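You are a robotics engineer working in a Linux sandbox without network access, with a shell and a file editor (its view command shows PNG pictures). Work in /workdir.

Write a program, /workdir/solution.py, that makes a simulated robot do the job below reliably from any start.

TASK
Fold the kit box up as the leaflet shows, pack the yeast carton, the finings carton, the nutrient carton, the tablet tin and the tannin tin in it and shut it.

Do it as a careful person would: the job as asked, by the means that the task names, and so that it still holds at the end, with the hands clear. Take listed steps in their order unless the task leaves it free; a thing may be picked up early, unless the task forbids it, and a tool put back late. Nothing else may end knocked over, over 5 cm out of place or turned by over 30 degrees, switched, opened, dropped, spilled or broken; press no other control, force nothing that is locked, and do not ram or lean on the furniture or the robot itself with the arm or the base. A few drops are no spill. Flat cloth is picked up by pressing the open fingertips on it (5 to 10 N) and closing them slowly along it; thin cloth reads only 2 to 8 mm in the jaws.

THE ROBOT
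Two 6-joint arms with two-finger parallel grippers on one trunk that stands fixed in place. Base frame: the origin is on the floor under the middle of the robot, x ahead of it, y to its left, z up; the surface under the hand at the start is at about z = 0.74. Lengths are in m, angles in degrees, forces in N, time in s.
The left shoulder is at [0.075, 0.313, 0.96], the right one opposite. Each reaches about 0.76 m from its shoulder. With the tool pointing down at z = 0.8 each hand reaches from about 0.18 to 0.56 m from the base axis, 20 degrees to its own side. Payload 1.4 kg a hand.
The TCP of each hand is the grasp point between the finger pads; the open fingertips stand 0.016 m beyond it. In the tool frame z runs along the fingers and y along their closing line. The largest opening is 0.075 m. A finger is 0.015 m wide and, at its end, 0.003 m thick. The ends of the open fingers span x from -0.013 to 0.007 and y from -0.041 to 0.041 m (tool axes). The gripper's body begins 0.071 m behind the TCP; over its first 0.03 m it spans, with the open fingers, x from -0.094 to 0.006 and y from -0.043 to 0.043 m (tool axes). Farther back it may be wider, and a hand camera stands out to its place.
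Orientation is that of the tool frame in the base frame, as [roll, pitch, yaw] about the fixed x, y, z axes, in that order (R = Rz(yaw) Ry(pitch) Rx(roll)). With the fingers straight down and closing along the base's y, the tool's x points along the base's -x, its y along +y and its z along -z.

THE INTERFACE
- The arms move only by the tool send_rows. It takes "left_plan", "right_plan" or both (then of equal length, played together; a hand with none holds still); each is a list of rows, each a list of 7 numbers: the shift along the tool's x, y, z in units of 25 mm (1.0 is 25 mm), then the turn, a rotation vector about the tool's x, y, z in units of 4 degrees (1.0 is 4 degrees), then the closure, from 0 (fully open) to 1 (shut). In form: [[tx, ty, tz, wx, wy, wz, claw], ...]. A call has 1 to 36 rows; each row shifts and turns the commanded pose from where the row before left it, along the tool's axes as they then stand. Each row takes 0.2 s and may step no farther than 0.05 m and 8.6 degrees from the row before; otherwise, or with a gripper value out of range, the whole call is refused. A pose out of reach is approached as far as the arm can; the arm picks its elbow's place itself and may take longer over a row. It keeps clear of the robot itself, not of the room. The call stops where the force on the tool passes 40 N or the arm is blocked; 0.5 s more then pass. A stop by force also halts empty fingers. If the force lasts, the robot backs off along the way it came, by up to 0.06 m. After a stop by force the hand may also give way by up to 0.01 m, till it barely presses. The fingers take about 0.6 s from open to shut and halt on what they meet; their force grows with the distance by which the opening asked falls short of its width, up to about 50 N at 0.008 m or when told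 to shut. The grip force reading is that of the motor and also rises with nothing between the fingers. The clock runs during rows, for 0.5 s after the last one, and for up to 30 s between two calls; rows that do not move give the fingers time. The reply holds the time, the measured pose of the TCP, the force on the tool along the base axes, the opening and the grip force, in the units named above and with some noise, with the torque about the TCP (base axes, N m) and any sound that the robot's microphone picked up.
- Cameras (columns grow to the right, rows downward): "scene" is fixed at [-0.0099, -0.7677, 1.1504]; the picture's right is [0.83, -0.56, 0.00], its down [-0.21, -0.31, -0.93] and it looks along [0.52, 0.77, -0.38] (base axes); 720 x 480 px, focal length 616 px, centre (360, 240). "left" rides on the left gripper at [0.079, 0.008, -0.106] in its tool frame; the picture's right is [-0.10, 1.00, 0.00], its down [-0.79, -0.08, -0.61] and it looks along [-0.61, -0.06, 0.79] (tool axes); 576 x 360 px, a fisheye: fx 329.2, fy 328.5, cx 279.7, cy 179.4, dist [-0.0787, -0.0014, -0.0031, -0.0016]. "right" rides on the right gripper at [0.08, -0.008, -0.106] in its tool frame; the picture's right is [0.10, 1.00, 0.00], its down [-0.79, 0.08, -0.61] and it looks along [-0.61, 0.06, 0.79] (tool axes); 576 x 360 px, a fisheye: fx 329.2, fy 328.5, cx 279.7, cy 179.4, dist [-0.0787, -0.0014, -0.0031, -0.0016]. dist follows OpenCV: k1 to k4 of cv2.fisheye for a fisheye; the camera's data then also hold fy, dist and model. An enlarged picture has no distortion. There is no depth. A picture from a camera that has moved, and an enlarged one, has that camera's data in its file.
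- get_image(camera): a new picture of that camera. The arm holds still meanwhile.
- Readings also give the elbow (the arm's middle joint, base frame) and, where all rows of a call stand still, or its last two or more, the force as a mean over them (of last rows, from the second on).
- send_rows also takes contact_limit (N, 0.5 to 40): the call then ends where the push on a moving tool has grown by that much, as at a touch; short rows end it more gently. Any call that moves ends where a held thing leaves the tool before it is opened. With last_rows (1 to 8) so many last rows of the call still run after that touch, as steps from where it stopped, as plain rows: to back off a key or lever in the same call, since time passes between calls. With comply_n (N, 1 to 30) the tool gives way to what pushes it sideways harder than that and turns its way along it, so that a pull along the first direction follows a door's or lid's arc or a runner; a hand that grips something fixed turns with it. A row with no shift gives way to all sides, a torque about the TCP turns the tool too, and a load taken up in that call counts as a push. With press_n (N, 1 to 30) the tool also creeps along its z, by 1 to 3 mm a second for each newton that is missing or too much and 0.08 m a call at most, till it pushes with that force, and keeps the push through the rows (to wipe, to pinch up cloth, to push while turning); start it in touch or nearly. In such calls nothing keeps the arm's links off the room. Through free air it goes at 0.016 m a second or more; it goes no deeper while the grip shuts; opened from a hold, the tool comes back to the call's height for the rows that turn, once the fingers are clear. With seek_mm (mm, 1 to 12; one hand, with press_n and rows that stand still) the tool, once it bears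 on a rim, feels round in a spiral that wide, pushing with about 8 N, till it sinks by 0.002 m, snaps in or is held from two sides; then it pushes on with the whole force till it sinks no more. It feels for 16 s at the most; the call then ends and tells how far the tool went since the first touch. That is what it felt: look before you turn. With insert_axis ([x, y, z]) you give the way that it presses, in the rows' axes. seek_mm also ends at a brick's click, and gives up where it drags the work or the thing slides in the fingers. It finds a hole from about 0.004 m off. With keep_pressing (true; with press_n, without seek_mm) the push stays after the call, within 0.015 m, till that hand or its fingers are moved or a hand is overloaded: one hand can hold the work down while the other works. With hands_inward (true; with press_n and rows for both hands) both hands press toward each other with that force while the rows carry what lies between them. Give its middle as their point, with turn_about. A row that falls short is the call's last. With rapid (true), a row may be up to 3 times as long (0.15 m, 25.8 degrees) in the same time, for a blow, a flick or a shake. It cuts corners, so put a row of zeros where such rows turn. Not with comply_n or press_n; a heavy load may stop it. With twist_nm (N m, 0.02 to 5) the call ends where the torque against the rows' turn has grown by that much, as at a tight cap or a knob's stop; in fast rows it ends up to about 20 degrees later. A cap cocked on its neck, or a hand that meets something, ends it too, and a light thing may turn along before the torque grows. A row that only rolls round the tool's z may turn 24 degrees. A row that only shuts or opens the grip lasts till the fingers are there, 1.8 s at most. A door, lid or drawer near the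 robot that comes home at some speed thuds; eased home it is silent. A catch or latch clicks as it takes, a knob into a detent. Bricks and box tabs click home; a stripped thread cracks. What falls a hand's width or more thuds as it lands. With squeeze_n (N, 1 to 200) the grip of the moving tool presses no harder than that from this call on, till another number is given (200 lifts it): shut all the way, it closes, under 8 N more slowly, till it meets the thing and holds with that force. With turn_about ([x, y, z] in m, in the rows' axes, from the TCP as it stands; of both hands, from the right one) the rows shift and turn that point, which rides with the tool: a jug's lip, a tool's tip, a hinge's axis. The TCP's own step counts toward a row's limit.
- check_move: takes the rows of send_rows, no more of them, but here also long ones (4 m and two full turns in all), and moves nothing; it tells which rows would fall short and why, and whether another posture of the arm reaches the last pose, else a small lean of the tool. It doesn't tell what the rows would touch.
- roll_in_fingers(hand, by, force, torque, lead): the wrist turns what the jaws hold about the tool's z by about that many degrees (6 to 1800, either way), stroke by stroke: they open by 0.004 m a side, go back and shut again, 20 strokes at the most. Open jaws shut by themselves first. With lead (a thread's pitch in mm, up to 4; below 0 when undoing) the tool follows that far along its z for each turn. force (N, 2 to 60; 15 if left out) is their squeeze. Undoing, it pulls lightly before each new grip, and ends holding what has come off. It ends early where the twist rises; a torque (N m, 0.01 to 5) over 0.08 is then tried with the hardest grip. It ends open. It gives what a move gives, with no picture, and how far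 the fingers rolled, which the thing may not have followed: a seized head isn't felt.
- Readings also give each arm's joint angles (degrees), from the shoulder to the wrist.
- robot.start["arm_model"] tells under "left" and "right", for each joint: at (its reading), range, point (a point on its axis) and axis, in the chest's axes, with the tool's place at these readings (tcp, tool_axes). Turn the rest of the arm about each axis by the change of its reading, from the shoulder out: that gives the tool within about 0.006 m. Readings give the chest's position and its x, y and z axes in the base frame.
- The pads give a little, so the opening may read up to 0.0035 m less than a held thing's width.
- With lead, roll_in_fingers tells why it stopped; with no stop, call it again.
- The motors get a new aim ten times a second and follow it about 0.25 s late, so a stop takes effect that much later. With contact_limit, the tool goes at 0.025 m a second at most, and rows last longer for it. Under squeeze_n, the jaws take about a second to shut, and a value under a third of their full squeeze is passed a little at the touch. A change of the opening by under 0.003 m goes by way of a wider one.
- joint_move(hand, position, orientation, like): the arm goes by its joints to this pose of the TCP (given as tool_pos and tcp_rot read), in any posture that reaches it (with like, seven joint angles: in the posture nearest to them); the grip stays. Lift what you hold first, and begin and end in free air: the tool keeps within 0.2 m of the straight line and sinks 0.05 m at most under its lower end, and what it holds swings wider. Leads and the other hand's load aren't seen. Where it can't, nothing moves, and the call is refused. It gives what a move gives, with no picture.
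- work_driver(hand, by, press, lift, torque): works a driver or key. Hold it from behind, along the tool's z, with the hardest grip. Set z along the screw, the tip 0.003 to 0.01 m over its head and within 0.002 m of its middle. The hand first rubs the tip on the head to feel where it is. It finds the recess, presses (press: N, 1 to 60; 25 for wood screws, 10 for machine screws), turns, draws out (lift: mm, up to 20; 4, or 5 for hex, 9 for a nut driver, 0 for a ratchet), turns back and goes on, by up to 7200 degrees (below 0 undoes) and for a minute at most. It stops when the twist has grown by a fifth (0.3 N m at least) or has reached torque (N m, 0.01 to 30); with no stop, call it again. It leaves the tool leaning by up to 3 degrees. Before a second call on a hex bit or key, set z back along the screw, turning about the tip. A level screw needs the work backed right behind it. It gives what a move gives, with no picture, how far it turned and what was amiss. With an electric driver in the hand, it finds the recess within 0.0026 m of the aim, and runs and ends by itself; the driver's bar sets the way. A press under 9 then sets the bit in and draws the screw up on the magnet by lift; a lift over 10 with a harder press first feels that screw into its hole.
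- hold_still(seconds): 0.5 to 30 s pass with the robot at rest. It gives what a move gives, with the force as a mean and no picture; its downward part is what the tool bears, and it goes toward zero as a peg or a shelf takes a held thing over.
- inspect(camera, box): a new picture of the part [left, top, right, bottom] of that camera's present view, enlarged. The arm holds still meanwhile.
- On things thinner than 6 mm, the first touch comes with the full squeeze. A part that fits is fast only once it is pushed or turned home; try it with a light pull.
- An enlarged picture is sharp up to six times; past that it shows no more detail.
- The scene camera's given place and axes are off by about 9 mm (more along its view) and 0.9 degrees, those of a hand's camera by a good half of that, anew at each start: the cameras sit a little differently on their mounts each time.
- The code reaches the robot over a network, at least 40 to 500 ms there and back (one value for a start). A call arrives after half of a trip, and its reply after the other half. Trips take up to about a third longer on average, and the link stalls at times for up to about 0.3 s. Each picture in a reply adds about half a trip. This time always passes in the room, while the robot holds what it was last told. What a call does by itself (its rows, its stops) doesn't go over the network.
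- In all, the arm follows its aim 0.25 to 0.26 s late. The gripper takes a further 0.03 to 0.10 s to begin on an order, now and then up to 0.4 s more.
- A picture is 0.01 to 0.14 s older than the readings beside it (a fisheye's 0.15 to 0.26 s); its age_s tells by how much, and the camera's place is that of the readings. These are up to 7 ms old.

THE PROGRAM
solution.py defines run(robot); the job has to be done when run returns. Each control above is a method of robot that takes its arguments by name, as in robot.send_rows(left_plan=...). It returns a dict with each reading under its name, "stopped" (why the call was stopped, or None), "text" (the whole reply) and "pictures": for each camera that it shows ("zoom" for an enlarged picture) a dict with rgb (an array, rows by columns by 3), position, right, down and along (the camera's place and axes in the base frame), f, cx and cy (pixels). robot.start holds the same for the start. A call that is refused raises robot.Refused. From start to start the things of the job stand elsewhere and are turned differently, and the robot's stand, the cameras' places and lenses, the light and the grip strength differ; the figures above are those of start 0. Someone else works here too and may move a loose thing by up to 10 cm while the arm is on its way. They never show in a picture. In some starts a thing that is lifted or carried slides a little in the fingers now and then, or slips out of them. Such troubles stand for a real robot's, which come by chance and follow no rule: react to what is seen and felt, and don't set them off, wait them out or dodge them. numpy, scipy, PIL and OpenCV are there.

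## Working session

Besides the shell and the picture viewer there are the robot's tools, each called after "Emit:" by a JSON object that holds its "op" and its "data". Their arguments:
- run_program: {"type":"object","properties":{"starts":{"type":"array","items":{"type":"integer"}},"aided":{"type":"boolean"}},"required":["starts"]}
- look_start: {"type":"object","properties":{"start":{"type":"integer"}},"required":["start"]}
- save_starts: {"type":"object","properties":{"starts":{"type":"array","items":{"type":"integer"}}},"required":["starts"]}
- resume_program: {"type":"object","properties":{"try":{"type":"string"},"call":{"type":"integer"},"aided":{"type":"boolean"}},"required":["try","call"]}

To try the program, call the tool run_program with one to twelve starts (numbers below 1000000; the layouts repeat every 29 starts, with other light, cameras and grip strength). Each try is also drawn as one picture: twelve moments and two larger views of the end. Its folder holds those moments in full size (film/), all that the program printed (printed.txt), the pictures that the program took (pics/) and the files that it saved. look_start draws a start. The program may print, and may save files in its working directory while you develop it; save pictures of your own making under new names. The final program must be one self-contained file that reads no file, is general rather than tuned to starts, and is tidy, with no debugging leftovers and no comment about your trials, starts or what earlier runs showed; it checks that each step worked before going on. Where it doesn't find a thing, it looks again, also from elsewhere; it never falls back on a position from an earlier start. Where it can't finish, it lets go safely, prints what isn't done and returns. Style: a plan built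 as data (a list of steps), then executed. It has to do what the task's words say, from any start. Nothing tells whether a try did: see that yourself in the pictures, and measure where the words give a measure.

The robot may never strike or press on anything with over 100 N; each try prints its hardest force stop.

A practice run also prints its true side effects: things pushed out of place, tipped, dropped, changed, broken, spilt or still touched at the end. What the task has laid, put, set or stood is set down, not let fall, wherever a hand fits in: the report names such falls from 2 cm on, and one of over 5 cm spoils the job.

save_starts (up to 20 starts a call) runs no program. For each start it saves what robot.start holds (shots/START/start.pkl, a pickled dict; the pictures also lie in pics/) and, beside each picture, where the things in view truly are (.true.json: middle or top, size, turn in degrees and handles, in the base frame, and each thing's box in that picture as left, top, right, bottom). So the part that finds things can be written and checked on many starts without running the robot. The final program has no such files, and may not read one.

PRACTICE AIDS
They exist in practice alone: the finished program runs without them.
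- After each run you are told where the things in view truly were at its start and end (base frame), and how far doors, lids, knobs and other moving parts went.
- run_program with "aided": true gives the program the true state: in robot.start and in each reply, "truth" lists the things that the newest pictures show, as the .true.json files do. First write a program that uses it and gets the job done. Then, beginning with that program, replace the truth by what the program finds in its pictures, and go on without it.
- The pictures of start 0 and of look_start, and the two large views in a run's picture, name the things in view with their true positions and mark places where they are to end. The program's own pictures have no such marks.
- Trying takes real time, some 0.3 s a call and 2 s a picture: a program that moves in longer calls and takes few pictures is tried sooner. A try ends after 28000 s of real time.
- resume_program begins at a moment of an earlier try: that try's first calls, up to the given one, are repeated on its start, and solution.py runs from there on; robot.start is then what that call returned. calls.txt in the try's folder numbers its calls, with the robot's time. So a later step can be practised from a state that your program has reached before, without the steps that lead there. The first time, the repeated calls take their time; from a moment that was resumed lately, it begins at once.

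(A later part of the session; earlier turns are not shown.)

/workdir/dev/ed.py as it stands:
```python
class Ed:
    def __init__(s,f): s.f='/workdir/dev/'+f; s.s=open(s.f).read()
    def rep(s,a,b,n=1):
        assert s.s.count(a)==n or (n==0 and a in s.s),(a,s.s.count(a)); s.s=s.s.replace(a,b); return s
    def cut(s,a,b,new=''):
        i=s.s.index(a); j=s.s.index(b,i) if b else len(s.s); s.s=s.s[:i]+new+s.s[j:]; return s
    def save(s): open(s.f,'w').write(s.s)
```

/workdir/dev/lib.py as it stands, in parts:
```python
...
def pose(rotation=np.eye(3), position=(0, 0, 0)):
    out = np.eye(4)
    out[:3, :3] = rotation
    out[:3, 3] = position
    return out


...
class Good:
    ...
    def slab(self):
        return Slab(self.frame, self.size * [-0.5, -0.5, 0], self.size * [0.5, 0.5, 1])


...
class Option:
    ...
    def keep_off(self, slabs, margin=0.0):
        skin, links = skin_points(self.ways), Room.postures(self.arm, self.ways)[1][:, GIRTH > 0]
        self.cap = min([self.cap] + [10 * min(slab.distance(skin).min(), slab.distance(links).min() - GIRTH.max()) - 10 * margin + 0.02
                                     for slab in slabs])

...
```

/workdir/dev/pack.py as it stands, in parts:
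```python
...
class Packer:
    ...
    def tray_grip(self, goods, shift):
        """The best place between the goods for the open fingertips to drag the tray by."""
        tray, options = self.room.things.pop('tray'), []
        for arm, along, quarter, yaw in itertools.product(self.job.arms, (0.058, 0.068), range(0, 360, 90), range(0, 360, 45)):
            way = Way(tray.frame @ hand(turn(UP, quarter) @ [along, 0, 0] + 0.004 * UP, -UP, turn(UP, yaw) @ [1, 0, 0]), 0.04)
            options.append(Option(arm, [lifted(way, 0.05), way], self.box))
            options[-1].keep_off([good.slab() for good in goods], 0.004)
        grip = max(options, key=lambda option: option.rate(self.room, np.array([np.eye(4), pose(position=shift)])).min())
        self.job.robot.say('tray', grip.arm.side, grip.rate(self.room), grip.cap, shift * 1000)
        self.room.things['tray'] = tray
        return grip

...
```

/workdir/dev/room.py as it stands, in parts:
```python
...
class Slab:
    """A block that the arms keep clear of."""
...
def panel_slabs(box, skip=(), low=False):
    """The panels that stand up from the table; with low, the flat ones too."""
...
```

Emit:
{"op": "run_program", "data": {"starts": [39,53], "aided": true}}

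```text
start 39: the program ran to its end; ended at 155 s after 80 calls; force stops 0; side effects: none; picture: runs/086_start39/film.png
truly, at the start (base frame, m): kit box middle [0.277, -0.329, 0.741], turned 4.0 degrees; yeast carton middle [0.431, 0.064, 0.754], turned 167.0 degrees; kit box inside top [0.277, -0.327, 0.743], turned 4.0 degrees; finings carton middle [0.406, 0.144, 0.755], turned 167.0 degrees; nutrient carton middle [0.463, 0.205, 0.755], turned 167.0 degrees; tablet tin middle [0.339, 0.085, 0.755], turned 167.0 degrees; tannin tin middle [0.371, 0.226, 0.755], turned 167.0 degrees; kit box lid middle [0.264, -0.122, 0.741], turned to 0.0 degrees (shut 90.0, open 0.0); kit box right lid wing middle [0.38, -0.112, 0.741], turned to 0.0 degrees (shut 90.0, open 0.0); kit box back wall middle [0.271, -0.223, 0.741], turned to -0.0 degrees (shut 90.0, open 0.0); kit box lid flap middle [0.258, -0.026, 0.741], turned to 0.0 degrees (shut 90.0, open 0.0); kit box right back ear middle [0.396, -0.216, 0.741], turned to 0.0 degrees (shut 90.0, open 0.0); kit box left lid wing middle [0.148, -0.126, 0.741], turned to 0.0 degrees (shut 90.0, open 0.0); kit box left back ear middle [0.145, -0.232, 0.741], turned to 0.0 degrees (shut 90.0, open 0.0); kit box right side middle [0.403, -0.321, 0.741], turned to 0.0 degrees (shut 90.0, open 0.0); kit box left side middle [0.151, -0.337, 0.741], turned to 0.0 degrees (shut 90.0, open 0.0)
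truly, at the end (base frame, m): kit box middle [0.277, -0.329, 0.741], turned 4.0 degrees; yeast carton middle [0.43, 0.06, 0.754], turned 166.0 degrees; kit box inside top [0.277, -0.327, 0.743], turned 4.0 degrees; finings carton middle [0.407, 0.141, 0.755], turned 166.0 degrees; nutrient carton middle [0.465, 0.2, 0.755], turned 166.0 degrees; tablet tin middle [0.339, 0.084, 0.755], turned 166.0 degrees; tannin tin middle [0.374, 0.223, 0.755], turned 166.0 degrees; kit box inner wall middle [0.288, -0.49, 0.741], turned to -0.0 degrees (shut 90.0, open 0.0); kit box wall top middle [0.286, -0.463, 0.741], turned to -0.0 degrees (shut 90.0, open 0.0); kit box front wall middle [0.284, -0.435, 0.741], turned to -0.0 degrees (shut 90.0, open 0.0); kit box left front ear middle [0.158, -0.444, 0.741], turned to -0.0 degrees (shut 90.0, open 0.0); kit box right front ear middle [0.41, -0.428, 0.741], turned to -0.0 degrees (shut 90.0, open 0.0); kit box left side middle [0.151, -0.337, 0.741], turned to 0.0 degrees (shut 90.0, open 0.0); kit box right side middle [0.403, -0.321, 0.741], turned to 0.0 degrees (shut 90.0, open 0.0); kit box back wall middle [0.271, -0.223, 0.741], turned to -0.0 degrees (shut 90.0, open 0.0); kit box leaflet middle [0.587, -0.34, 0.873], turned -93.0 degrees
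truly, parts that move: kit box lid turns from 90 (shut) to 0 (open) degrees: 0 at the start, 0 to 0 on the way, 0 at the end; kit box right lid wing turns from 90 (shut) to 0 (open) degrees: 0 at the start, 0 to 0 on the way, 0 at the end; kit box back wall turns from 90 (shut) to 0 (open) degrees: -0 at the start, -0 to -0 on the way, -0 at the end; kit box lid flap turns from 90 (shut) to 0 (open) degrees: 0 at the start, 0 to 0 on the way, 0 at the end; kit box right back ear turns from 90 (shut) to 0 (open) degrees: 0 at the start, 0 to 0 on the way, 0 at the end; kit box left lid wing turns from 90 (shut) to 0 (open) degrees: 0 at the start, 0 to 0 on the way, 0 at the end; kit box left back ear turns from 90 (shut) to 0 (open) degrees: 0 at the start, 0 to 0 on the way, 0 at the end; kit box right side turns from 90 (shut) to 0 (open) degrees: 0 at the start, 0 to 0 on the way, 0 at the end
blank True 3 [ 270. -350.] 4 (277, -329, 741, 4.0, 0)
room 57 edge 0.103 [(array([0.4, 0.1]), -14), (array([ 0.5, -0.3]), -3)]
aside [0.  0.1 0. ] [('tablet tin', [0.351, 0.178, 0.755]), ('tannin tin', [0.382, 0.319, 0.755])]
True [0. 0. 0.]
0:68
real 187 cpu 26 clock 154.7

start 53: the program ran to its end; ended at 167 s after 80 calls; force stops 0; side effects: none; picture: runs/086_start53/film.png
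truly, at the start (base frame, m): kit box middle [0.317, -0.347, 0.741], turned 5.0 degrees; yeast carton middle [0.394, 0.055, 0.754], turned 99.0 degrees; kit box inside top [0.317, -0.345, 0.743], turned 5.0 degrees; finings carton middle [0.458, 0.108, 0.755], turned 99.0 degrees; nutrient carton middle [0.536, 0.079, 0.755], turned 99.0 degrees; tablet tin middle [0.378, 0.148, 0.755], turned 99.0 degrees; tannin tin middle [0.52, 0.172, 0.755], turned 99.0 degrees; kit box lid middle [0.301, -0.14, 0.741], turned to 0.0 degrees (shut 90.0, open 0.0); kit box back wall middle [0.309, -0.241, 0.741], turned to -0.0 degrees (shut 90.0, open 0.0); kit box left lid wing middle [0.185, -0.146, 0.741], turned to 0.0 degrees (shut 90.0, open 0.0); kit box lid flap middle [0.293, -0.044, 0.741], turned to 0.0 degrees (shut 90.0, open 0.0); kit box right lid wing middle [0.416, -0.128, 0.741], turned to 0.0 degrees (shut 90.0, open 0.0); kit box left back ear middle [0.183, -0.251, 0.741], turned to 0.0 degrees (shut 90.0, open 0.0); kit box right back ear middle [0.434, -0.231, 0.741], turned to 0.0 degrees (shut 90.0, open 0.0); kit box left side middle [0.191, -0.357, 0.741], turned to 0.0 degrees (shut 90.0, open 0.0); kit box right side middle [0.443, -0.336, 0.741], turned to 0.0 degrees (shut 90.0, open 0.0)
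truly, at the end (base frame, m): kit box middle [0.317, -0.347, 0.741], turned 5.0 degrees; yeast carton middle [0.397, 0.053, 0.754], turned 102.0 degrees; kit box inside top [0.317, -0.345, 0.743], turned 5.0 degrees; finings carton middle [0.458, 0.115, 0.755], turned 104.0 degrees; nutrient carton middle [0.538, 0.091, 0.755], turned 104.0 degrees; tablet tin middle [0.376, 0.148, 0.755], turned 104.0 degrees; tannin tin middle [0.516, 0.183, 0.755], turned 104.0 degrees; kit box inner wall middle [0.33, -0.508, 0.741], turned to -0.0 degrees (shut 90.0, open 0.0); kit box wall top middle [0.328, -0.48, 0.741], turned to -0.0 degrees (shut 90.0, open 0.0); kit box front wall middle [0.326, -0.452, 0.741], turned to -0.0 degrees (shut 90.0, open 0.0); kit box left front ear middle [0.2, -0.464, 0.741], turned to -0.0 degrees (shut 90.0, open 0.0); kit box right front ear middle [0.451, -0.444, 0.741], turned to -0.0 degrees (shut 90.0, open 0.0); kit box left side middle [0.191, -0.357, 0.741], turned to 0.0 degrees (shut 90.0, open 0.0); kit box right side middle [0.443, -0.336, 0.741], turned to 0.0 degrees (shut 90.0, open 0.0); kit box back wall middle [0.309, -0.241, 0.741], turned to -0.0 degrees (shut 90.0, open 0.0); kit box left back ear middle [0.183, -0.251, 0.741], turned to 0.0 degrees (shut 90.0, open 0.0)
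truly, parts that move: kit box lid turns from 90 (shut) to 0 (open) degrees: 0 at the start, 0 to 0 on the way, 0 at the end; kit box back wall turns from 90 (shut) to 0 (open) degrees: -0 at the start, -0 to -0 on the way, -0 at the end; kit box left lid wing turns from 90 (shut) to 0 (open) degrees: 0 at the start, 0 to 0 on the way, 0 at the end; kit box lid flap turns from 90 (shut) to 0 (open) degrees: 0 at the start, 0 to 0 on the way, 0 at the end; kit box right lid wing turns from 90 (shut) to 0 (open) degrees: 0 at the start, 0 to 0 on the way, 0 at the end; kit box left back ear turns from 90 (shut) to 0 (open) degrees: 0 at the start, 0 to 0 on the way, 0 at the end; kit box right back ear turns from 90 (shut) to 0 (open) degrees: 0 at the start, 0 to 0 on the way, 0 at the end; kit box left side turns from 90 (shut) to 0 (open) degrees: 0 at the start, 0 to 0 on the way, 0 at the end
blank True 3 [ 312. -332.] 4 (317, -347, 741, 5.0, 0)
room 57 edge 0.15 [(array([0.5, 0.1]), -82), (array([ 0.6, -0.3]), 9)]
aside [0.  0.1 0. ] [('tablet tin', [0.396, 0.241, 0.755]), ('tannin tin', [0.538, 0.265, 0.755])]
True [0. 0. 0.]
0:68
real 192 cpu 26 clock 167.2
```

```bash
cd /workdir/dev; python3 - <<'EOF'
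from ed import Ed
e=Ed('pack.py')
e.rep("""        tray, options = self.room.things.pop('tray'), []
""","""        tray, options = self.room.things.pop('tray'), []
        ahead = [Slab(pose(position=-shift) @ slab.frame, slab.low, slab.high) for slab in panel_slabs(self.box)]
""")
e.rep("keep_off([good.slab() for good in goods], 0.004)","keep_off([good.slab() for good in goods] + ahead, 0.004)")
e.save()
EOF
ls ../runs | grep -E "^0(7[0-9]|8[0-3])" | sed 's/_start/ /' | awk '{a[$1]=a[$1]" "$2} END{for(k in a) print k":"a[k]}' | sort; cat room.py; cat arms.py
```

```text
070: 12
071: 12
072: 0 6 7
073: 0 1 10 13 3 6 7 9
074: 11 14 15 16 17 18 19 2 20 4 5 8
075: 10 16 20 21 22 23 24 25 26 27 28 3
076: 20
077: 20
078: 20
079: 20
080: 20
081: 20
082: 0 1 11 2 20 22 24 27 4 6 7 9
083: 29 32 34 37 39 41 42 43 45 47 52 53


# ---------------------------------------------------------------- room to move
# A finger from its end on: place along the tool's z, its back along x, its thickness
FINGER = np.array([(0.016, -0.007, 0.003), (0.0, -0.018, 0.008), (-0.015, -0.028, 0.012), (-0.03, -0.04, 0.016),
                   (-0.045, -0.06, 0.02), (-0.052, -0.094, 0.02), (-0.065, -0.094, 0.023)])


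def make_hand(spacing):
    """Points on the hand (tool frame), and the way each goes as the jaws open."""
    def row(a, b):
        return np.linspace(a, b, 2 + int(np.abs(np.subtract(a, b)).max() / spacing))
    rows = np.unique(np.vstack([row(a, b) for a, b in zip(FINGER, FINGER[1:])]).round(6), axis=0)
    finger = np.array([(x, y, z) for z, back, thick in rows for x in row(back, 0.007) for y in (0.0, thick)])
    body = list(itertools.product(row(-0.094, 0.006), row(-0.043, 0.043), (-0.071, -0.101)))
    body += itertools.product(row(0.025, 0.098), (-0.02, 0.02), (-0.09, -0.125))
    body += [(-0.044 + 0.034 * np.cos(a), 0.034 * np.sin(a), z) for a in np.arange(6) * np.pi / 3 for z in (-0.13, -0.165)]
    return (np.vstack([finger, finger * [1, -1, 1], body]),
            np.outer([0.5] * len(finger) + [-0.5] * len(finger) + [0.0] * len(body), [0, 1, 0]))


HAND, HAND_OPENS = make_hand(0.036)
SKIN, SKIN_OPENS = make_hand(0.012)
LINKS = np.array([[1 - s, s, 0, 0] for s in (0.5, 0.75)] + [[0, 1 - s, s, 0] for s in np.linspace(0, 1, 6)]
                 + [[0, 0, 0.5, 0.5], [0, 0, 0, 1]])
BOARD = np.array([[-0.3, -0.455, 0.825], [0.155, 0.455, 0.882]])      # the robot's own shoulder board
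COLUMN, OVERHANG = 0.09, 0.1      # how near the robot's column, and how far past the table's edge, flat card may lie
CELL = 0.005
GRID = np.stack(np.meshgrid(np.arange(0.0, 0.9, CELL), np.arange(-0.8, 0.7, CELL), indexing='ij'), -1)
GIRTH = np.r_[np.zeros(len(HAND)), np.full(len(LINKS), 0.038)]


def hand_points(tool, opening):
    return apply(tool, HAND + HAND_OPENS * opening)


def skin_points(ways):
    return np.vstack([apply(way.tool, SKIN + SKIN_OPENS * way.opening) for way in ways])


def finger_edges(tool, opening):
    """Points close together along the fingers' outer edges."""
    rows = np.vstack([np.linspace(a, b, 8, endpoint=False) for a, b in zip(FINGER[:4], FINGER[1:])])
    return apply(tool, [(x, side * (opening / 2 + thick), z) for z, back, thick in rows for x in (back, 0.007) for side in (1, -1)])


def footprint(box):
    """Points round the parts of the box that lie low, in the base frame."""
    points = []
    for name, frame in panel_frames(box.angles).items():
        outline = np.c_[PANELS[name][3], np.zeros(len(PANELS[name][3]))]
        for a, b in zip(outline, np.roll(outline, 1, 0)):
            points += list(apply(frame, np.linspace(a, b, 1 + int(np.linalg.norm(b - a) / 0.03), endpoint=False)))
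    return apply(box.frame(), [point for point in points if point[2] < 0.06])


class Slab:
    """A block that the arms keep clear of."""

    def __init__(self, frame, low, high):
        self.frame, self.low, self.high = frame, np.array(low, float), np.array(high, float)

    def distance(self, points):
        local = apply(inv(self.frame), points)
        outside = np.maximum(self.low - local, local - self.high)
        return np.linalg.norm(np.maximum(outside, 0), axis=-1) + np.minimum(outside.max(-1), 0)


def panel_slabs(box, skip=(), low=False):
    """The panels that stand up from the table; with low, the flat ones too."""
    slabs = []
    for name, frame in panel_frames(box.angles).items():
        outline = np.array(PANELS[name][3])
        if name not in skip and (low or apply(frame, np.c_[outline, np.zeros(len(outline))])[:, 2].max() > 0.008):
            slabs.append(Slab(box.frame() @ frame, [*outline.min(0), -0.002], [*outline.max(0), CARD + 0.002]))
    return slabs


class Room:
    """What is in the arms' way."""

    def __init__(self):
        self.board = Slab(np.eye(4), *BOARD)
        self.things, self.table, self.edge = {}, None, None
        self.free = np.zeros(GRID.shape[:2])      # distance from each point of the table to the nearest thing or edge

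    def map(self):
        points = np.dstack([GRID, np.full(GRID.shape[:2], self.table)])
        free = points[..., 0] > max(self.edge - OVERHANG, COLUMN)
        for slab in self.things.values():
            free &= slab.distance(points) > 0.001
        self.free = (distance_transform_edt(free) - distance_transform_edt(~free)) * CELL

    def put(self, name, frame):
        self.things[name] = Slab(frame, self.things[name].low, self.things[name].high)
        self.map()

    def margin(self, points):
        cells = np.round((points[..., :2] - GRID[0, 0]) / CELL).astype(int)
        return self.free[np.clip(cells[..., 0], 0, len(GRID) - 1), np.clip(cells[..., 1], 0, GRID.shape[1] - 1)]

    @staticmethod
    def postures(arm, ways, motions=np.eye(4)[None]):
        """For each motion of each way: how far the joints keep from their ends (radians), and points on the arm."""
        tools = (motions[:, None] @ np.array([way.tool for way in ways])).reshape(-1, 4, 4)
        q, spare, joints = arm.chain.inverse(tools)
        q = q - arm.errors[:6]
        free = np.minimum(np.minimum(q - arm.chain.low, arm.chain.high - q).min(1) - 0.03, 8 * (spare - 0.008))
        local = np.tile(HAND + HAND_OPENS * np.array([way.opening for way in ways])[:, None, None], (len(motions), 1, 1))
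        return free, np.concatenate([local @ tools[:, :3, :3].transpose(0, 2, 1) + tools[:, None, :3, 3], LINKS @ joints], 1)

    @staticmethod
    def apart(points, others):
        """Ease of two arms beside each other."""
        tree = [cKDTree(others[:, part].reshape(-1, 3)) for part in (GIRTH == 0, GIRTH > 0)]
        least = min((tree[0].query(points)[0] - GIRTH).min(), (tree[1].query(points)[0] - GIRTH - GIRTH.max() - 0.015).min())
        return 10 * (least - 0.025)

    def ease(self, arm, ways, motions=np.eye(4)[None]):
        """Above 0 where the arm can follow the ways, so moved, with room to spare; 0.1 is about 6 degrees or 1 cm."""
        free, points = self.postures(arm, ways, motions)
        points = points[free > -0.3]
        hands = points[:, GIRTH == 0]
        foot = np.linalg.norm(hands[..., :2] - arm.chain.points[0, :2], axis=-1) - 0.085
        rooms = [np.where(hands[..., 2] > self.board.high[2], foot, 1.0), self.board.distance(hands) - 0.024]
        rooms += [slab.distance(points) - GIRTH - 0.012 for slab in self.things.values()]
        if self.things:
            rooms.append(np.where(hands[..., 2] < self.table + 0.011, hands[..., 0] - self.edge + 0.005, 1.0))
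        free[free > -0.3] = np.minimum(free[free > -0.3], 10 * np.hstack(rooms).min(1))
        return free.reshape(len(motions), -1).min(1)


# ---------------------------------------------------------------- arms
TIP = 0.016            # the fingertips' ends lie this far beyond the TCP
FULL_OPENING = 0.075
MOST_LEAD = 0.115      # an aim farther than this from the hand counts as a blocked arm
FLEX = np.radians([0.02, 0.055, 0.03, 0.25, 0.2, 0.0])      # what the joints give, unseen by the motors, for each N m
LINK_MASS = (0.0, 1.2, 0.9, 0.45, 0.4, 0.8)


def read_pose(reply, side):
    rotation = Rotation.from_euler('xyz', reply[side + '_tcp_rot'], degrees=True).as_matrix()
    return pose(rotation, reply[side + '_tool_pos'])


def read_camera(picture):
    axes = np.array([picture['right'], picture['down'], picture['along']], float).T
    return pose(Rotation.from_matrix(axes).as_matrix(), picture['position'])


def hand(tip, along, camera_side):
    """Tool pose with the fingertips' middle at tip, fingers pointing along, camera toward camera_side."""
    z = unit(along)
    x = unit(np.asarray(camera_side, float) - z * np.dot(camera_side, z))
    return pose(np.array([x, np.cross(z, x), z]).T, np.asarray(tip, float) - TIP * z)


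class Way:
    """One row's goal: true tool pose, opening, and the force (base axes) to bear with at a point of the tool."""

    def __init__(self, tool, opening, force=(0, 0, 0), at=(0, 0, TIP)):
        self.tool, self.opening, self.force, self.at = tool, opening, np.array(force, float), np.array(at, float)


class Arm:
    """One arm with its errors: motor readings, joint friction and the camera's seat."""

    def __init__(self, side, start):
        self.side = side
        self.chain = Chain(start['arm_model'][side], pose(np.array(start['chest axes']).T, start['chest position']))
        self.read = self.chain.zero.copy()
        self.aim = self.read.copy()
        self.lean = np.zeros(6)          # the way each joint last moved
        self.friction = np.radians([[0.4, 1.25, 0.75, 1.1, 1.0, 0.75], [0.45, 1.3, 1.4, 1.0, 0.85, 0.85]])
        self.softness = 1 / np.array([80.0, 80.0, 80.0, 10.0, 10.0, 10.0])
        self.bearing = np.zeros(6)       # how far the aim lies beyond the goal, to bear on something
        self.errors = np.zeros(24)       # joint offsets, sag, play, camera shift, camera turn
        self.seat = inv(read_pose(start, side)) @ read_camera(start['pictures'][side])
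        self.lens = {key: value for key, value in start['pictures'][side].items() if key != 'rgb'}
        self.card = None                 # the card's log colour in the hand's camera
        self.take(start)
        self.goal = self.read.copy()
        self.asked = self.opening

    def take(self, reply):
        if self.side + '_tool_pos' not in reply:
            return
        seed = np.radians(reply[self.side + '_joint angles'])[self.chain.used]
        self.read = self.chain.solve(read_pose(reply, self.side), seed, -0.1)[0]
        self.opening, self.grip = reply[self.side + '_opening'], reply[self.side + '_finger_force']
        self.force = np.array(reply.get(self.side + '_mean force', reply[self.side + '_ft_force']))

    def gravity(self, q):
        tool, points, axes = self.chain.frames(q)
        centres = [points[1], (points[1] + points[2]) / 2, (points[2] + points[3]) / 2, points[4], points[5],
                   apply(tool, [-0.04, 0, -0.09])]
        levers = np.array(centres)[None] - points[:, None]
        moments = np.cross(levers, [0, 0, -9.81]) * (np.triu(np.ones((6, 6))) * LINK_MASS)[..., None]
        return np.einsum('jk,jk->j', axes, moments.sum(1))

    def state(self):
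        return self.read.copy(), self.gravity(self.read) - (0, 6.5, 4.8, 0, 0, 0), self.lean.copy()

    @staticmethod
    def correction(state, errors):
        _, load, lean = state
        return errors[:6] + errors[6:12] * load + errors[12:18] * lean

    def mount(self, errors=None):
        errors = self.errors if errors is None else errors
        return pose(self.seat[:3, :3] @ rot(errors[21:24]), self.seat[:3, 3] + errors[18:21])

    def joints(self, state=None, errors=None):
        if state is None:
            return self.joints(self.state()) - self.flex()
        return state[0] + self.correction(state, self.errors if errors is None else errors)

    def flex(self):
        return FLEX * (self.aim - self.read - self.drag()) / self.softness

    def tool(self, state=None, errors=None):
        return self.chain.forward(self.joints(state, errors))

    def camera(self, state=None, errors=None):
        return self.tool(state, errors) @ self.mount(errors)

    def goal_joints(self):
        return self.joints((self.goal, *self.state()[1:]))

    def solve(self, tool, seed=None, margin=0.03):
        """True joint angles for a true tool pose, and how far they miss it."""
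        offset = self.errors[:6]
        chain = self.chain
        low, high = chain.low, chain.high
        chain.low, chain.high = low + offset, high + offset
        out = chain.solve(tool, self.joints() if seed is None else seed, margin)
        chain.low, chain.high = low, high
        return out

    def drag(self):
        return np.where(self.lean > 0, self.friction[0], self.friction[1]) * self.lean

    def aims(self, ways):
        """Motor aims that take the true tool along the ways, friction and contact force allowed for."""
        q, out = self.goal_joints(), []
        for way in ways:
            q, _ = self.solve(way.tool, q)
            load = self.gravity(q) - (0, 6.5, 4.8, 0, 0, 0)
            step = q - self.correction((q, load, self.lean), self.errors) - self.goal
            self.lean = np.clip(self.lean + step / np.radians(0.12), -1, 1)
            self.goal = q - self.correction((q, load, self.lean), self.errors)
            tool, jac = self.chain.jacobian(q)
            torque = jac.T @ np.r_[way.force, np.cross(tool[:3, :3] @ way.at, way.force)]
            self.bearing = (self.softness + FLEX) * torque
            self.bearing *= min(1.0, MOST_LEAD / (np.linalg.norm(jac[:3] @ (self.bearing + self.drag())) + 1e-9))
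            out.append((self.goal + self.drag() + self.bearing, way.opening))
        return out

    def rebase(self, way):
        """Take this way as the present goal; the joints rest, so their friction is as it was."""
        lean = self.lean
        self.aims([way])
        self.lean = lean

    def row(self, aim, opening):
        step = inv(self.chain.forward(self.aim)) @ self.chain.forward(aim)
        self.aim, self.asked = aim, opening
        closure = float(np.clip(1 - opening / FULL_OPENING, 0, 1))
        return [*map(float, step[:3, 3] / 0.025), *map(float, np.degrees(rotvec(step[:3, :3])) / 4), closure]

    def learn_friction(self, moved):
        """After a move in free air: how far each joint that moved stayed behind its aim."""
        for j in np.flatnonzero((np.abs(moved) > np.radians(0.3)) & (moved * self.lean > 0) & (np.abs(self.lean) > 0.99)):
            lag = np.clip((self.aim[j] - self.read[j]) * self.lean[j], 0, np.radians(2.6))
            self.friction[int(self.lean[j] < 0), j] += 0.7 * (lag - self.friction[int(self.lean[j] < 0), j])


def between(a, b, step=0.02, angle=5.0):
    """Ways from a (left out) to b."""
    distance, turned = gap(a.tool, b.tool)
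    count = max(1, int(np.ceil(max(distance / step, turned / angle, abs(a.opening - b.opening) / 0.02))))
    shift = pose(position=(0, 0, TIP))
    return [Way(blend(a.tool @ shift, b.tool @ shift, s) @ inv(shift), a.opening + (b.opening - a.opening) * s,
                a.force + (b.force - a.force) * s, a.at + (b.at - a.at) * s)
            for s in np.arange(1, count + 1) / count]


class Mover:
    """Sends rows to the robot and keeps the arms' state."""

    def __init__(self, robot):
        self.robot = robot
        self.arms = {side: Arm(side, robot.start) for side in ('left', 'right')}
        self.clicks, self.reply = 0, robot.start

    @staticmethod
    def short_steps(steps):
        """Split steps, each {arm: (motor aim, opening)}, so that no row is too long."""
        out, last, waiting = [], {arm: arm.aim for arm in steps[0]}, steps[::-1]
        while waiting:
            step = waiting.pop()
            gaps = [gap(arm.chain.forward(last[arm]), arm.chain.forward(aim)) for arm, (aim, _) in step.items()]
            parts = int(np.ceil(np.max(np.array(gaps) / (0.044, 7.8))))
            if parts > 1:
                waiting += [{arm: (last[arm] + (aim - last[arm]) * share, opening) for arm, (aim, opening) in step.items()}
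                            for share in np.arange(parts, 0, -1) / parts]
            else:
                out.append(step)
                last = {arm: aim for arm, (aim, _) in step.items()}
        return out

    def play(self, steps, **options):
        reply = self.reply = self.robot.send_rows(**{arm.side + '_plan': [arm.row(*step[arm]) for step in steps] for arm in steps[0]}, **options)
        self.clicks += sum(line.count('click') for line in reply['text'].split('\n') if line.startswith('heard'))
        for arm in self.arms.values():
            arm.take(reply)
        return reply

    def send(self, aims, **options):
        """aims: {arm: [(motor aim, opening)]}.  Returns why the robot stopped, or None.

        Card that yields to the jaws is reported as a lost hold, so the rows go on after such a stop.
        """
        count = max(len(v) for v in aims.values())
        steps = self.short_steps([{arm: v[min(k, len(v) - 1)] for arm, v in aims.items()} for k in range(count)])
        idle = {arm: (arm.aim, arm.asked) for arm in self.arms.values() if arm not in aims}
        holding, lapses = {arm: idle.pop(arm) for arm in list(idle) if arm.bearing.any()}, 0
        while steps:
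            reply = self.play(steps[:36], **options)
            trouble = reply['stopped'] or ('out of reach' if 'out of reach' in reply['text'] else None)
            if not trouble:
                steps = steps[36:]
            elif 'left the tool' in trouble and lapses < 4:
                row, lapses = int(re.search(r'row (\d+)', trouble + ' row 1').group(1)), lapses + 1
                self.resume(holding)
                steps = self.short_steps([{**idle, **step} for step in steps[row - 1:] + steps[-1:]])
            else:
                holding = {arm: aim for arm, aim in holding.items() if arm.side not in trouble}
                for arm in self.arms.values() if reply['stopped'] else aims:
                    if arm not in holding:
                        self.reseat(arm, reply)
                if reply['stopped']:
                    self.resume(holding)
                return trouble
        return None

    def resume(self, holding):
        """A stop takes both arms' aims back to where they stand; an arm that held the work down gets its own again, bit by bit."""
        stopped = True
        for _ in range(8):
            for arm in self.arms.values() if stopped else ():
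                arm.aim = arm.read.copy()
            if all(arm.aim is aim for arm, (aim, _) in holding.items()):
                break
            stopped = self.play(self.short_steps([holding])[:1] * 2)['stopped']

    def reseat(self, arm, reply):
        """After a move was cut short, make the arm's present pose its aim again."""
        side = arm.side
        if not reply['stopped']:
            try:
                arm.take(self.robot.joint_move(hand=side, position=reply[side + '_tool_pos'],
                                               orientation=reply[side + '_tcp_rot'], like=reply[side + '_joint angles']))
            except self.robot.Refused:
                pass
        arm.aim, arm.goal = arm.read.copy(), arm.read.copy()
        arm.lean, arm.bearing = np.zeros((2, 6))

    def start_afresh(self):
        for arm in self.arms.values():
            self.reseat(arm, {**self.reply, 'stopped': None})

    def follow(self, arm, ways, rest=1, free=False, **options):
        """Go along the ways; in free air, an arm that ends far off them is reseated and sent again."""
        before, aims = arm.read.copy(), arm.aims(ways)
        stopped = self.send({arm: aims + aims[-1:] * rest}, **options)
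        if free and not stopped:
            if (np.array(gap(arm.chain.forward(arm.read), arm.chain.forward(arm.goal))) > (0.024, 9)).any():
                self.reseat(arm, self.reply)
                return self.send({arm: arm.aims(between(self.here(arm), ways[-1]) + ways[-1:])})
            arm.learn_friction(arm.read - before)
        return stopped

    def here(self, arm):
        return Way(arm.chain.forward(arm.goal_joints()), arm.asked)

    def line(self, arm, way, step=0.02, angle=5.0, **options):
        return self.follow(arm, between(self.here(arm), way, step, angle), **options)

    def swing(self, arm, q, opening):
        """Free move by the joints to true joint angles q."""
        start = arm.goal_joints()
        distance, turned = gap(arm.chain.forward(start), arm.chain.forward(q))
        count = int(max(np.abs(q - start).max() / np.radians(6), distance / 0.03, turned / 7)) + 1
        shares = np.r_[np.arange(1, count) / count, 1 - 0.35 / count, 1.0]
        return self.follow(arm, [Way(arm.chain.forward(start + (q - start) * s), opening) for s in shares], free=True)

    def trim(self, arm, within=0.001, rounds=2):
        """Nudge the joints that rest off their goal, till the fingertips are where they were sent."""
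        for _ in range(rounds):
            miss, before = arm.goal - arm.read, arm.read.copy()
            _, jac = arm.chain.jacobian(arm.read)
            if np.linalg.norm(jac[:3] @ miss) < within and np.abs(miss).max() < np.radians(0.7):
                return
            off = np.abs(miss) * np.maximum(np.linalg.norm(jac[:3], axis=0), 0.08) > within / 2
            onward = off & (miss * arm.lean > 0) & (np.abs(arm.lean) > 0.99)
            arm.lean = np.where(off, np.sign(miss), arm.lean)
            aim = np.where(onward, arm.aim + miss, np.where(off, arm.goal + 0.9 * arm.drag(), arm.aim))
            self.send({arm: [(aim, arm.asked)] * 2})
            arm.learn_friction((arm.read - before) * off * 3)
```

```bash
cd /workdir/dev; t(){ n=$(./ck.sh runs/$1 $2|awk '{print $4}'); (cat dry2.py; echo "WHAT='$3'") > /tmp/d.py; ./build.sh dbg.py state.py /tmp/d.py; timeout 250 python3 -u mock.py runs/$1 $n; }; t 083_start39 cal tray; ./mk.sh Aided None None; tail -2 ../solution.py; cp steps.py steps_v19.py; cp pack.py pack_v19.py
```

```text
room False 92 2.5
[0. 0. 0.]
back True 92 0.0
mock calls 25
        print(*out); print('real',round(time.time()-robot.t0),'cpu',round(time.process_time()),'clock',robot.last.get('clock')); robot.save()
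JOB,FROM,UNTIL=Aided,None,None
```

Emit:
{"op": "run_program", "data": {"starts": [44,46,48,50,54,55,56,57,63,66,68,82], "aided": true}}

```text
start 44: the program ran to its end; ended at 2717 s after 1178 calls; force stops 3, the hardest at 40 N; side effects: none; picture: runs/087_start44/film.png
truly, at the start (base frame, m): kit box middle [0.434, -0.269, 0.741], turned 175.0 degrees; yeast carton middle [0.58, 0.083, 0.754], turned 153.0 degrees; kit box inside top [0.434, -0.27, 0.743], turned 175.0 degrees; finings carton middle [0.575, 0.166, 0.755], turned 153.0 degrees; nutrient carton middle [0.645, 0.212, 0.755], turned 153.0 degrees; tablet tin middle [0.496, 0.126, 0.755], turned 153.0 degrees; tannin tin middle [0.561, 0.254, 0.755], turned 153.0 degrees; kit box right front ear middle [0.318, -0.15, 0.741], turned to -0.0 degrees (shut 90.0, open 0.0); kit box right side middle [0.308, -0.257, 0.741], turned to 0.0 degrees (shut 90.0, open 0.0); kit box inner wall middle [0.449, -0.108, 0.741], turned to -0.0 degrees (shut 90.0, open 0.0); kit box wall top middle [0.446, -0.135, 0.741], turned to -0.0 degrees (shut 90.0, open 0.0); kit box front wall middle [0.443, -0.163, 0.741], turned to -0.0 degrees (shut 90.0, open 0.0); kit box right back ear middle [0.299, -0.362, 0.741], turned to 0.0 degrees (shut 90.0, open 0.0); kit box left front ear middle [0.569, -0.173, 0.741], turned to -0.0 degrees (shut 90.0, open 0.0); kit box back wall middle [0.424, -0.375, 0.741], turned to -0.0 degrees (shut 90.0, open 0.0); kit box left side middle [0.559, -0.28, 0.741], turned to 0.0 degrees (shut 90.0, open 0.0)
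truly, at the end (base frame, m): kit box middle [0.388, -0.032, 0.741], turned -180.0 degrees; kit box back wall middle [0.389, -0.115, 0.766], turned to 87.6 degrees (shut 90.0, open 0.0)
truly, parts that move: kit box right front ear turns from 90 (shut) to 0 (open) degrees: -0 at the start, -7.2 to 133.8 on the way, 89.6 at the end; kit box right side turns from 90 (shut) to 0 (open) degrees: 0 at the start, 0 to 139.6 on the way, 89.7 at the end; kit box inner wall turns from 90 (shut) to 0 (open) degrees: -0 at the start, -1.3 to 110.6 on the way, 96.9 at the end; kit box wall top turns from 90 (shut) to 0 (open) degrees: -0 at the start, -0.2 to 101.7 on the way, 82.3 at the end; kit box front wall turns from 90 (shut) to 0 (open) degrees: -0 at the start, -0.3 to 90.8 on the way, 89.5 at the end; kit box right back ear turns from 90 (shut) to 0 (open) degrees: 0 at the start, -7.4 to 172 on the way, 89.7 at the end; kit box left front ear turns from 90 (shut) to 0 (open) degrees: -0 at the start, -13.9 to 144.9 on the way, 89.6 at the end; kit box back wall turns from 90 (shut) to 0 (open) degrees: -0 at the start, -1.1 to 90.6 on the way, 87.6 at the end
blank True 3 [ 420. -278.] 172 (434, -269, 741, 175.0, 0)
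room 58 edge 0.205 [(array([0.6, 0.2]), -26), (array([ 0.6, -0.2]), 17)]
  STOP 99 row 4 (right hand): the arm was blocked (hand on something outside)
  STOP 100 row 9 (right hand): the arm was blocked (hand on something outside)
  STOP 402 row 3 (left hand): the force on the tool passed its limit at 40 N 
GROSS 411 roll_front [-1. -1. -0.] {'front': -34, 'top': 51, 'back ear-': 5}
GROSS 422 arrange [ 0. -1.  0.] {'front': -34, 'top': 51}
GROSS 437 arrange [-3. -0.  0.] {'front': -32, 'top': 51}
  STOP 450 row 7 (right hand): the arm was blocked (forearm on the other arm)
  STOP 451 row 11 (right hand): the arm was blocked (forearm on the other arm)
GROSS 455 pull_front [-6.  3.  0.] {'front': -14, 'top': 26, 'back ear-': 4}
  STOP 659 row 8 (left hand): the force on the tool passed its limit at 40 N 
  STOP 750 row 1 (right hand): the force on the tool passed its limit at 40 N 
  STOP 833 row 4 (right hand): the arm was blocked (hand on something outside)
0:58 1:177 2:205 3:221 4:235 5:250 6:259 7:270 8:316 9:374 10:651 11:666 12:694 13:804 14:856 15:908 16:944 17:944 18:998 19:1019 20:1042 21:1071 22:1095 23:1100 24:1165
real 2851 cpu 269 clock 2716.6

start 46: the program ran to its end; ended at 2813 s after 1104 calls; force stops 4, the hardest at 40 N; side effects: kit tray was pushed out of place; picture: runs/087_start46/film.png
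truly, at the start (base frame, m): kit box middle [0.462, -0.195, 0.741], turned -180.0 degrees; yeast carton middle [0.547, 0.346, 0.754], turned 20.0 degrees; kit box inside top [0.462, -0.196, 0.743], turned -180.0 degrees; finings carton middle [0.611, 0.292, 0.755], turned 20.0 degrees; nutrient carton middle [0.595, 0.21, 0.755], turned 20.0 degrees; tablet tin middle [0.636, 0.377, 0.755], turned 20.0 degrees; tannin tin middle [0.684, 0.242, 0.755], turned 20.0 degrees; kit box right front ear middle [0.335, -0.088, 0.741], turned to -0.0 degrees (shut 90.0, open 0.0); kit box right side middle [0.336, -0.195, 0.741], turned to 0.0 degrees (shut 90.0, open 0.0); kit box inner wall middle [0.461, -0.033, 0.741], turned to -0.0 degrees (shut 90.0, open 0.0); kit box wall top middle [0.461, -0.06, 0.741], turned to -0.0 degrees (shut 90.0, open 0.0); kit box front wall middle [0.461, -0.088, 0.741], turned to -0.0 degrees (shut 90.0, open 0.0); kit box right back ear middle [0.337, -0.301, 0.741], turned to 0.0 degrees (shut 90.0, open 0.0); goods tray middle [0.611, 0.292, 0.746], turned 20.0 degrees; kit box left front ear middle [0.587, -0.086, 0.741], turned to -0.0 degrees (shut 90.0, open 0.0); kit box back wall middle [0.463, -0.301, 0.741], turned to -0.0 degrees (shut 90.0, open 0.0)
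truly, at the end (base frame, m): kit box middle [0.45, 0.237, 0.741], turned 162.0 degrees; yeast carton middle [0.415, 0.282, 0.753], turned -17.0 degrees; kit box inside top [0.45, 0.235, 0.743], turned 162.0 degrees; finings carton middle [0.496, 0.258, 0.754], turned -14.0 degrees; nutrient carton middle [0.448, 0.179, 0.754], turned -15.0 degrees; tablet tin middle [0.394, 0.232, 0.754], turned 8.0 degrees; tannin tin middle [0.825, 0.322, 0.755], turned 24.0 degrees; kit box right side middle [0.353, 0.269, 0.766], turned to 88.8 degrees (shut 90.0, open 0.0); kit box wall top middle [0.475, 0.311, 0.791], turned to 81.6 degrees (shut 90.0, open 0.0); kit box front wall middle [0.476, 0.314, 0.766], turned to 89.5 degrees (shut 90.0, open 0.0); kit box inner wall middle [0.474, 0.308, 0.767], turned to 97.5 degrees (shut 90.0, open 0.0); kit box right back ear middle [0.355, 0.188, 0.767], turned to 93.8 degrees (shut 90.0, open 0.0); kit box left front ear middle [0.544, 0.288, 0.767], turned to 89.6 degrees (shut 90.0, open 0.0); kit box left side middle [0.547, 0.205, 0.766], turned to 88.8 degrees (shut 90.0, open 0.0); kit box back wall middle [0.416, 0.136, 0.742], turned to 1.4 degrees (shut 90.0, open 0.0); kit box left back ear middle [0.496, 0.14, 0.767], turned to 92.4 degrees (shut 90.0, open 0.0)
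truly, parts that move: kit box right front ear turns from 90 (shut) to 0 (open) degrees: -0 at the start, -11.4 to 138.7 on the way, 89.6 at the end; kit box right side turns from 90 (shut) to 0 (open) degrees: 0 at the start, 0 to 140.1 on the way, 88.8 at the end; kit box inner wall turns from 90 (shut) to 0 (open) degrees: -0 at the start, -0.5 to 109.9 on the way, 97.5 at the end; kit box wall top turns from 90 (shut) to 0 (open) degrees: -0 at the start, -0 to 114.1 on the way, 81.6 at the end; kit box front wall turns from 90 (shut) to 0 (open) degrees: -0 at the start, -0.1 to 90.5 on the way, 89.5 at the end; kit box right back ear turns from 90 (shut) to 0 (open) degrees: 0 at the start, -11.3 to 172 on the way, 93.8 at the end; kit box left front ear turns from 90 (shut) to 0 (open) degrees: -0 at the start, -6.7 to 141 on the way, 89.6 at the end; kit box back wall turns from 90 (shut) to 0 (open) degrees: -0 at the start, -1 to 90.6 on the way, 1.4 at the end
  STOP 120 row 2 (right hand): the force on the tool passed its limit at 40 N 
  STOP 232 row 7 (right hand): the arm was blocked (hand on something outside)
  STOP 235 row 6 (right hand): the arm was blocked (hand on something outside)
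  STOP 236 row 9 (right hand): the arm was blocked (hand on something outside)
  STOP 237 row 8 (right hand): the arm was blocked
  STOP 239 row 2 (right hand): the force on the tool passed its limit at 40 N 
  STOP 427 row 4 (left hand): the force on the tool passed its limit at 40 N 
  STOP 594 row 7 (right hand): the arm was blocked
  STOP 596 row 8 (right hand): the arm was blocked (hand on something outside)
  STOP 597 row 9 (right hand): the arm was blocked
  STOP 599 row 2 (right hand): the force on the tool passed its limit at 40 N 
GROSS 907 pack [ -35. -139.   34.] {'back': -14, 'flap': 4, 'side+': 17, 'wing-': -8}
GROSS 928 arrange [-17. -25.  89.] {'back': -28, 'flap': -44, 'side+': 14, 'back ear+': 5, 'back ear-': 41, 'wing-': -4}
GROSS 950 arrange [-29.  16.  87.] {'back': -29, 'flap': -36, 'side+': 20, 'back ear+': 10, 'wing+': -66, 'back ear-': 34}
GROSS 969 arrange [ -1.  68. 106.] {'back': -31, 'lid': 4, 'flap': -42, 'side+': 20, 'back ear+': 11, 'wing+': -69, 'back ear-': 34}
GROSS 994 pack [-27.  -8.  91.] {'back': -32, 'lid': 6, 'flap': -41, 'side+': 9, 'back ear+': 7, 'wing+': -66, 'back ear-': 40, 'wing-': 4}
GROSS 1015 arrange [-33. -10.  90.] {'back': -20, 'lid': 90, 'flap': -28, 'side+': -5, 'wing+': -57, 'side-': -7, 'back ear-': 42}
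GROSS 1035 arrange [ -99. -152.   91.] {'back': -10, 'lid': 99, 'flap': -32, 'side+': 29, 'back ear+': -50, 'wing+': -70, 'side-': -88, 'back ear-': 38, 'wing-': -21}
GROSS 1072 pack [-104. -155.   88.] {'back': -10, 'lid': 108, 'flap': -31, 'side+': 35, 'back ear+': -66, 'wing+': -85, 'side-': -89, 'back ear-': 40, 'wing-': -39}
GROSS 1091 arrange [ -76. -164.   89.] {'back': -7, 'lid': 103, 'flap': -62, 'side+': -22, 'back ear+': -95, 'wing+': -85, 'side-': -89, 'back ear-': 41, 'wing-': -70}
FAILED 22 pack the tannin tin ['tannin tin'] {'box': (450, 237, 741, 162.0, 0), 'front ear+': 89.6, 'side+': 88.8, 'inner': 97.5, 'top': 81.6, 'front': 89.5, 'back ear+': 93.8, 'front ear-': 89.6, 'back': 1.4, 'wing+': 86.6, 'lid': 1.7, 'flap': 61.3, 'wing-': 90.6, 'back ear-': 92.4, 'side-': 88.8}
0:57 1:244 2:259 3:287 4:302 5:318 6:328 7:337 8:353 9:378 10:441 11:456 12:472 13:562 14:630 15:668 16:703 17:703 18:740 19:759 20:780 21:801 22:1102
real 3143 cpu 589 clock 2812.8

start 48: the program ran to its end; ended at 2408 s after 976 calls; force stops 1, the hardest at 40 N; side effects: none; picture: runs/087_start48/film.png
truly, at the start (base frame, m): kit box middle [0.408, -0.305, 0.741], turned -162.0 degrees; yeast carton middle [0.503, 0.168, 0.754], turned -7.0 degrees; kit box inside top [0.409, -0.307, 0.743], turned -162.0 degrees; finings carton middle [0.536, 0.091, 0.755], turned -7.0 degrees; nutrient carton middle [0.486, 0.025, 0.755], turned -7.0 degrees; tablet tin middle [0.596, 0.156, 0.755], turned -7.0 degrees; tannin tin middle [0.579, 0.013, 0.755], turned -7.0 degrees; kit box front wall middle [0.375, -0.205, 0.741], turned to -0.0 degrees (shut 90.0, open 0.0); kit box wall top middle [0.366, -0.178, 0.741], turned to -0.0 degrees (shut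 90.0, open 0.0); kit box inner wall middle [0.358, -0.152, 0.741], turned to -0.0 degrees (shut 90.0, open 0.0); kit box right front ear middle [0.255, -0.243, 0.741], turned to -0.0 degrees (shut 90.0, open 0.0); kit box right side middle [0.289, -0.345, 0.741], turned to 0.0 degrees (shut 90.0, open 0.0); kit box left front ear middle [0.494, -0.164, 0.741], turned to -0.0 degrees (shut 90.0, open 0.0); kit box left side middle [0.528, -0.266, 0.741], turned to 0.0 degrees (shut 90.0, open 0.0); kit box back wall middle [0.442, -0.406, 0.741], turned to -0.0 degrees (shut 90.0, open 0.0); kit box right back ear middle [0.322, -0.445, 0.741], turned to 0.0 degrees (shut 90.0, open 0.0)
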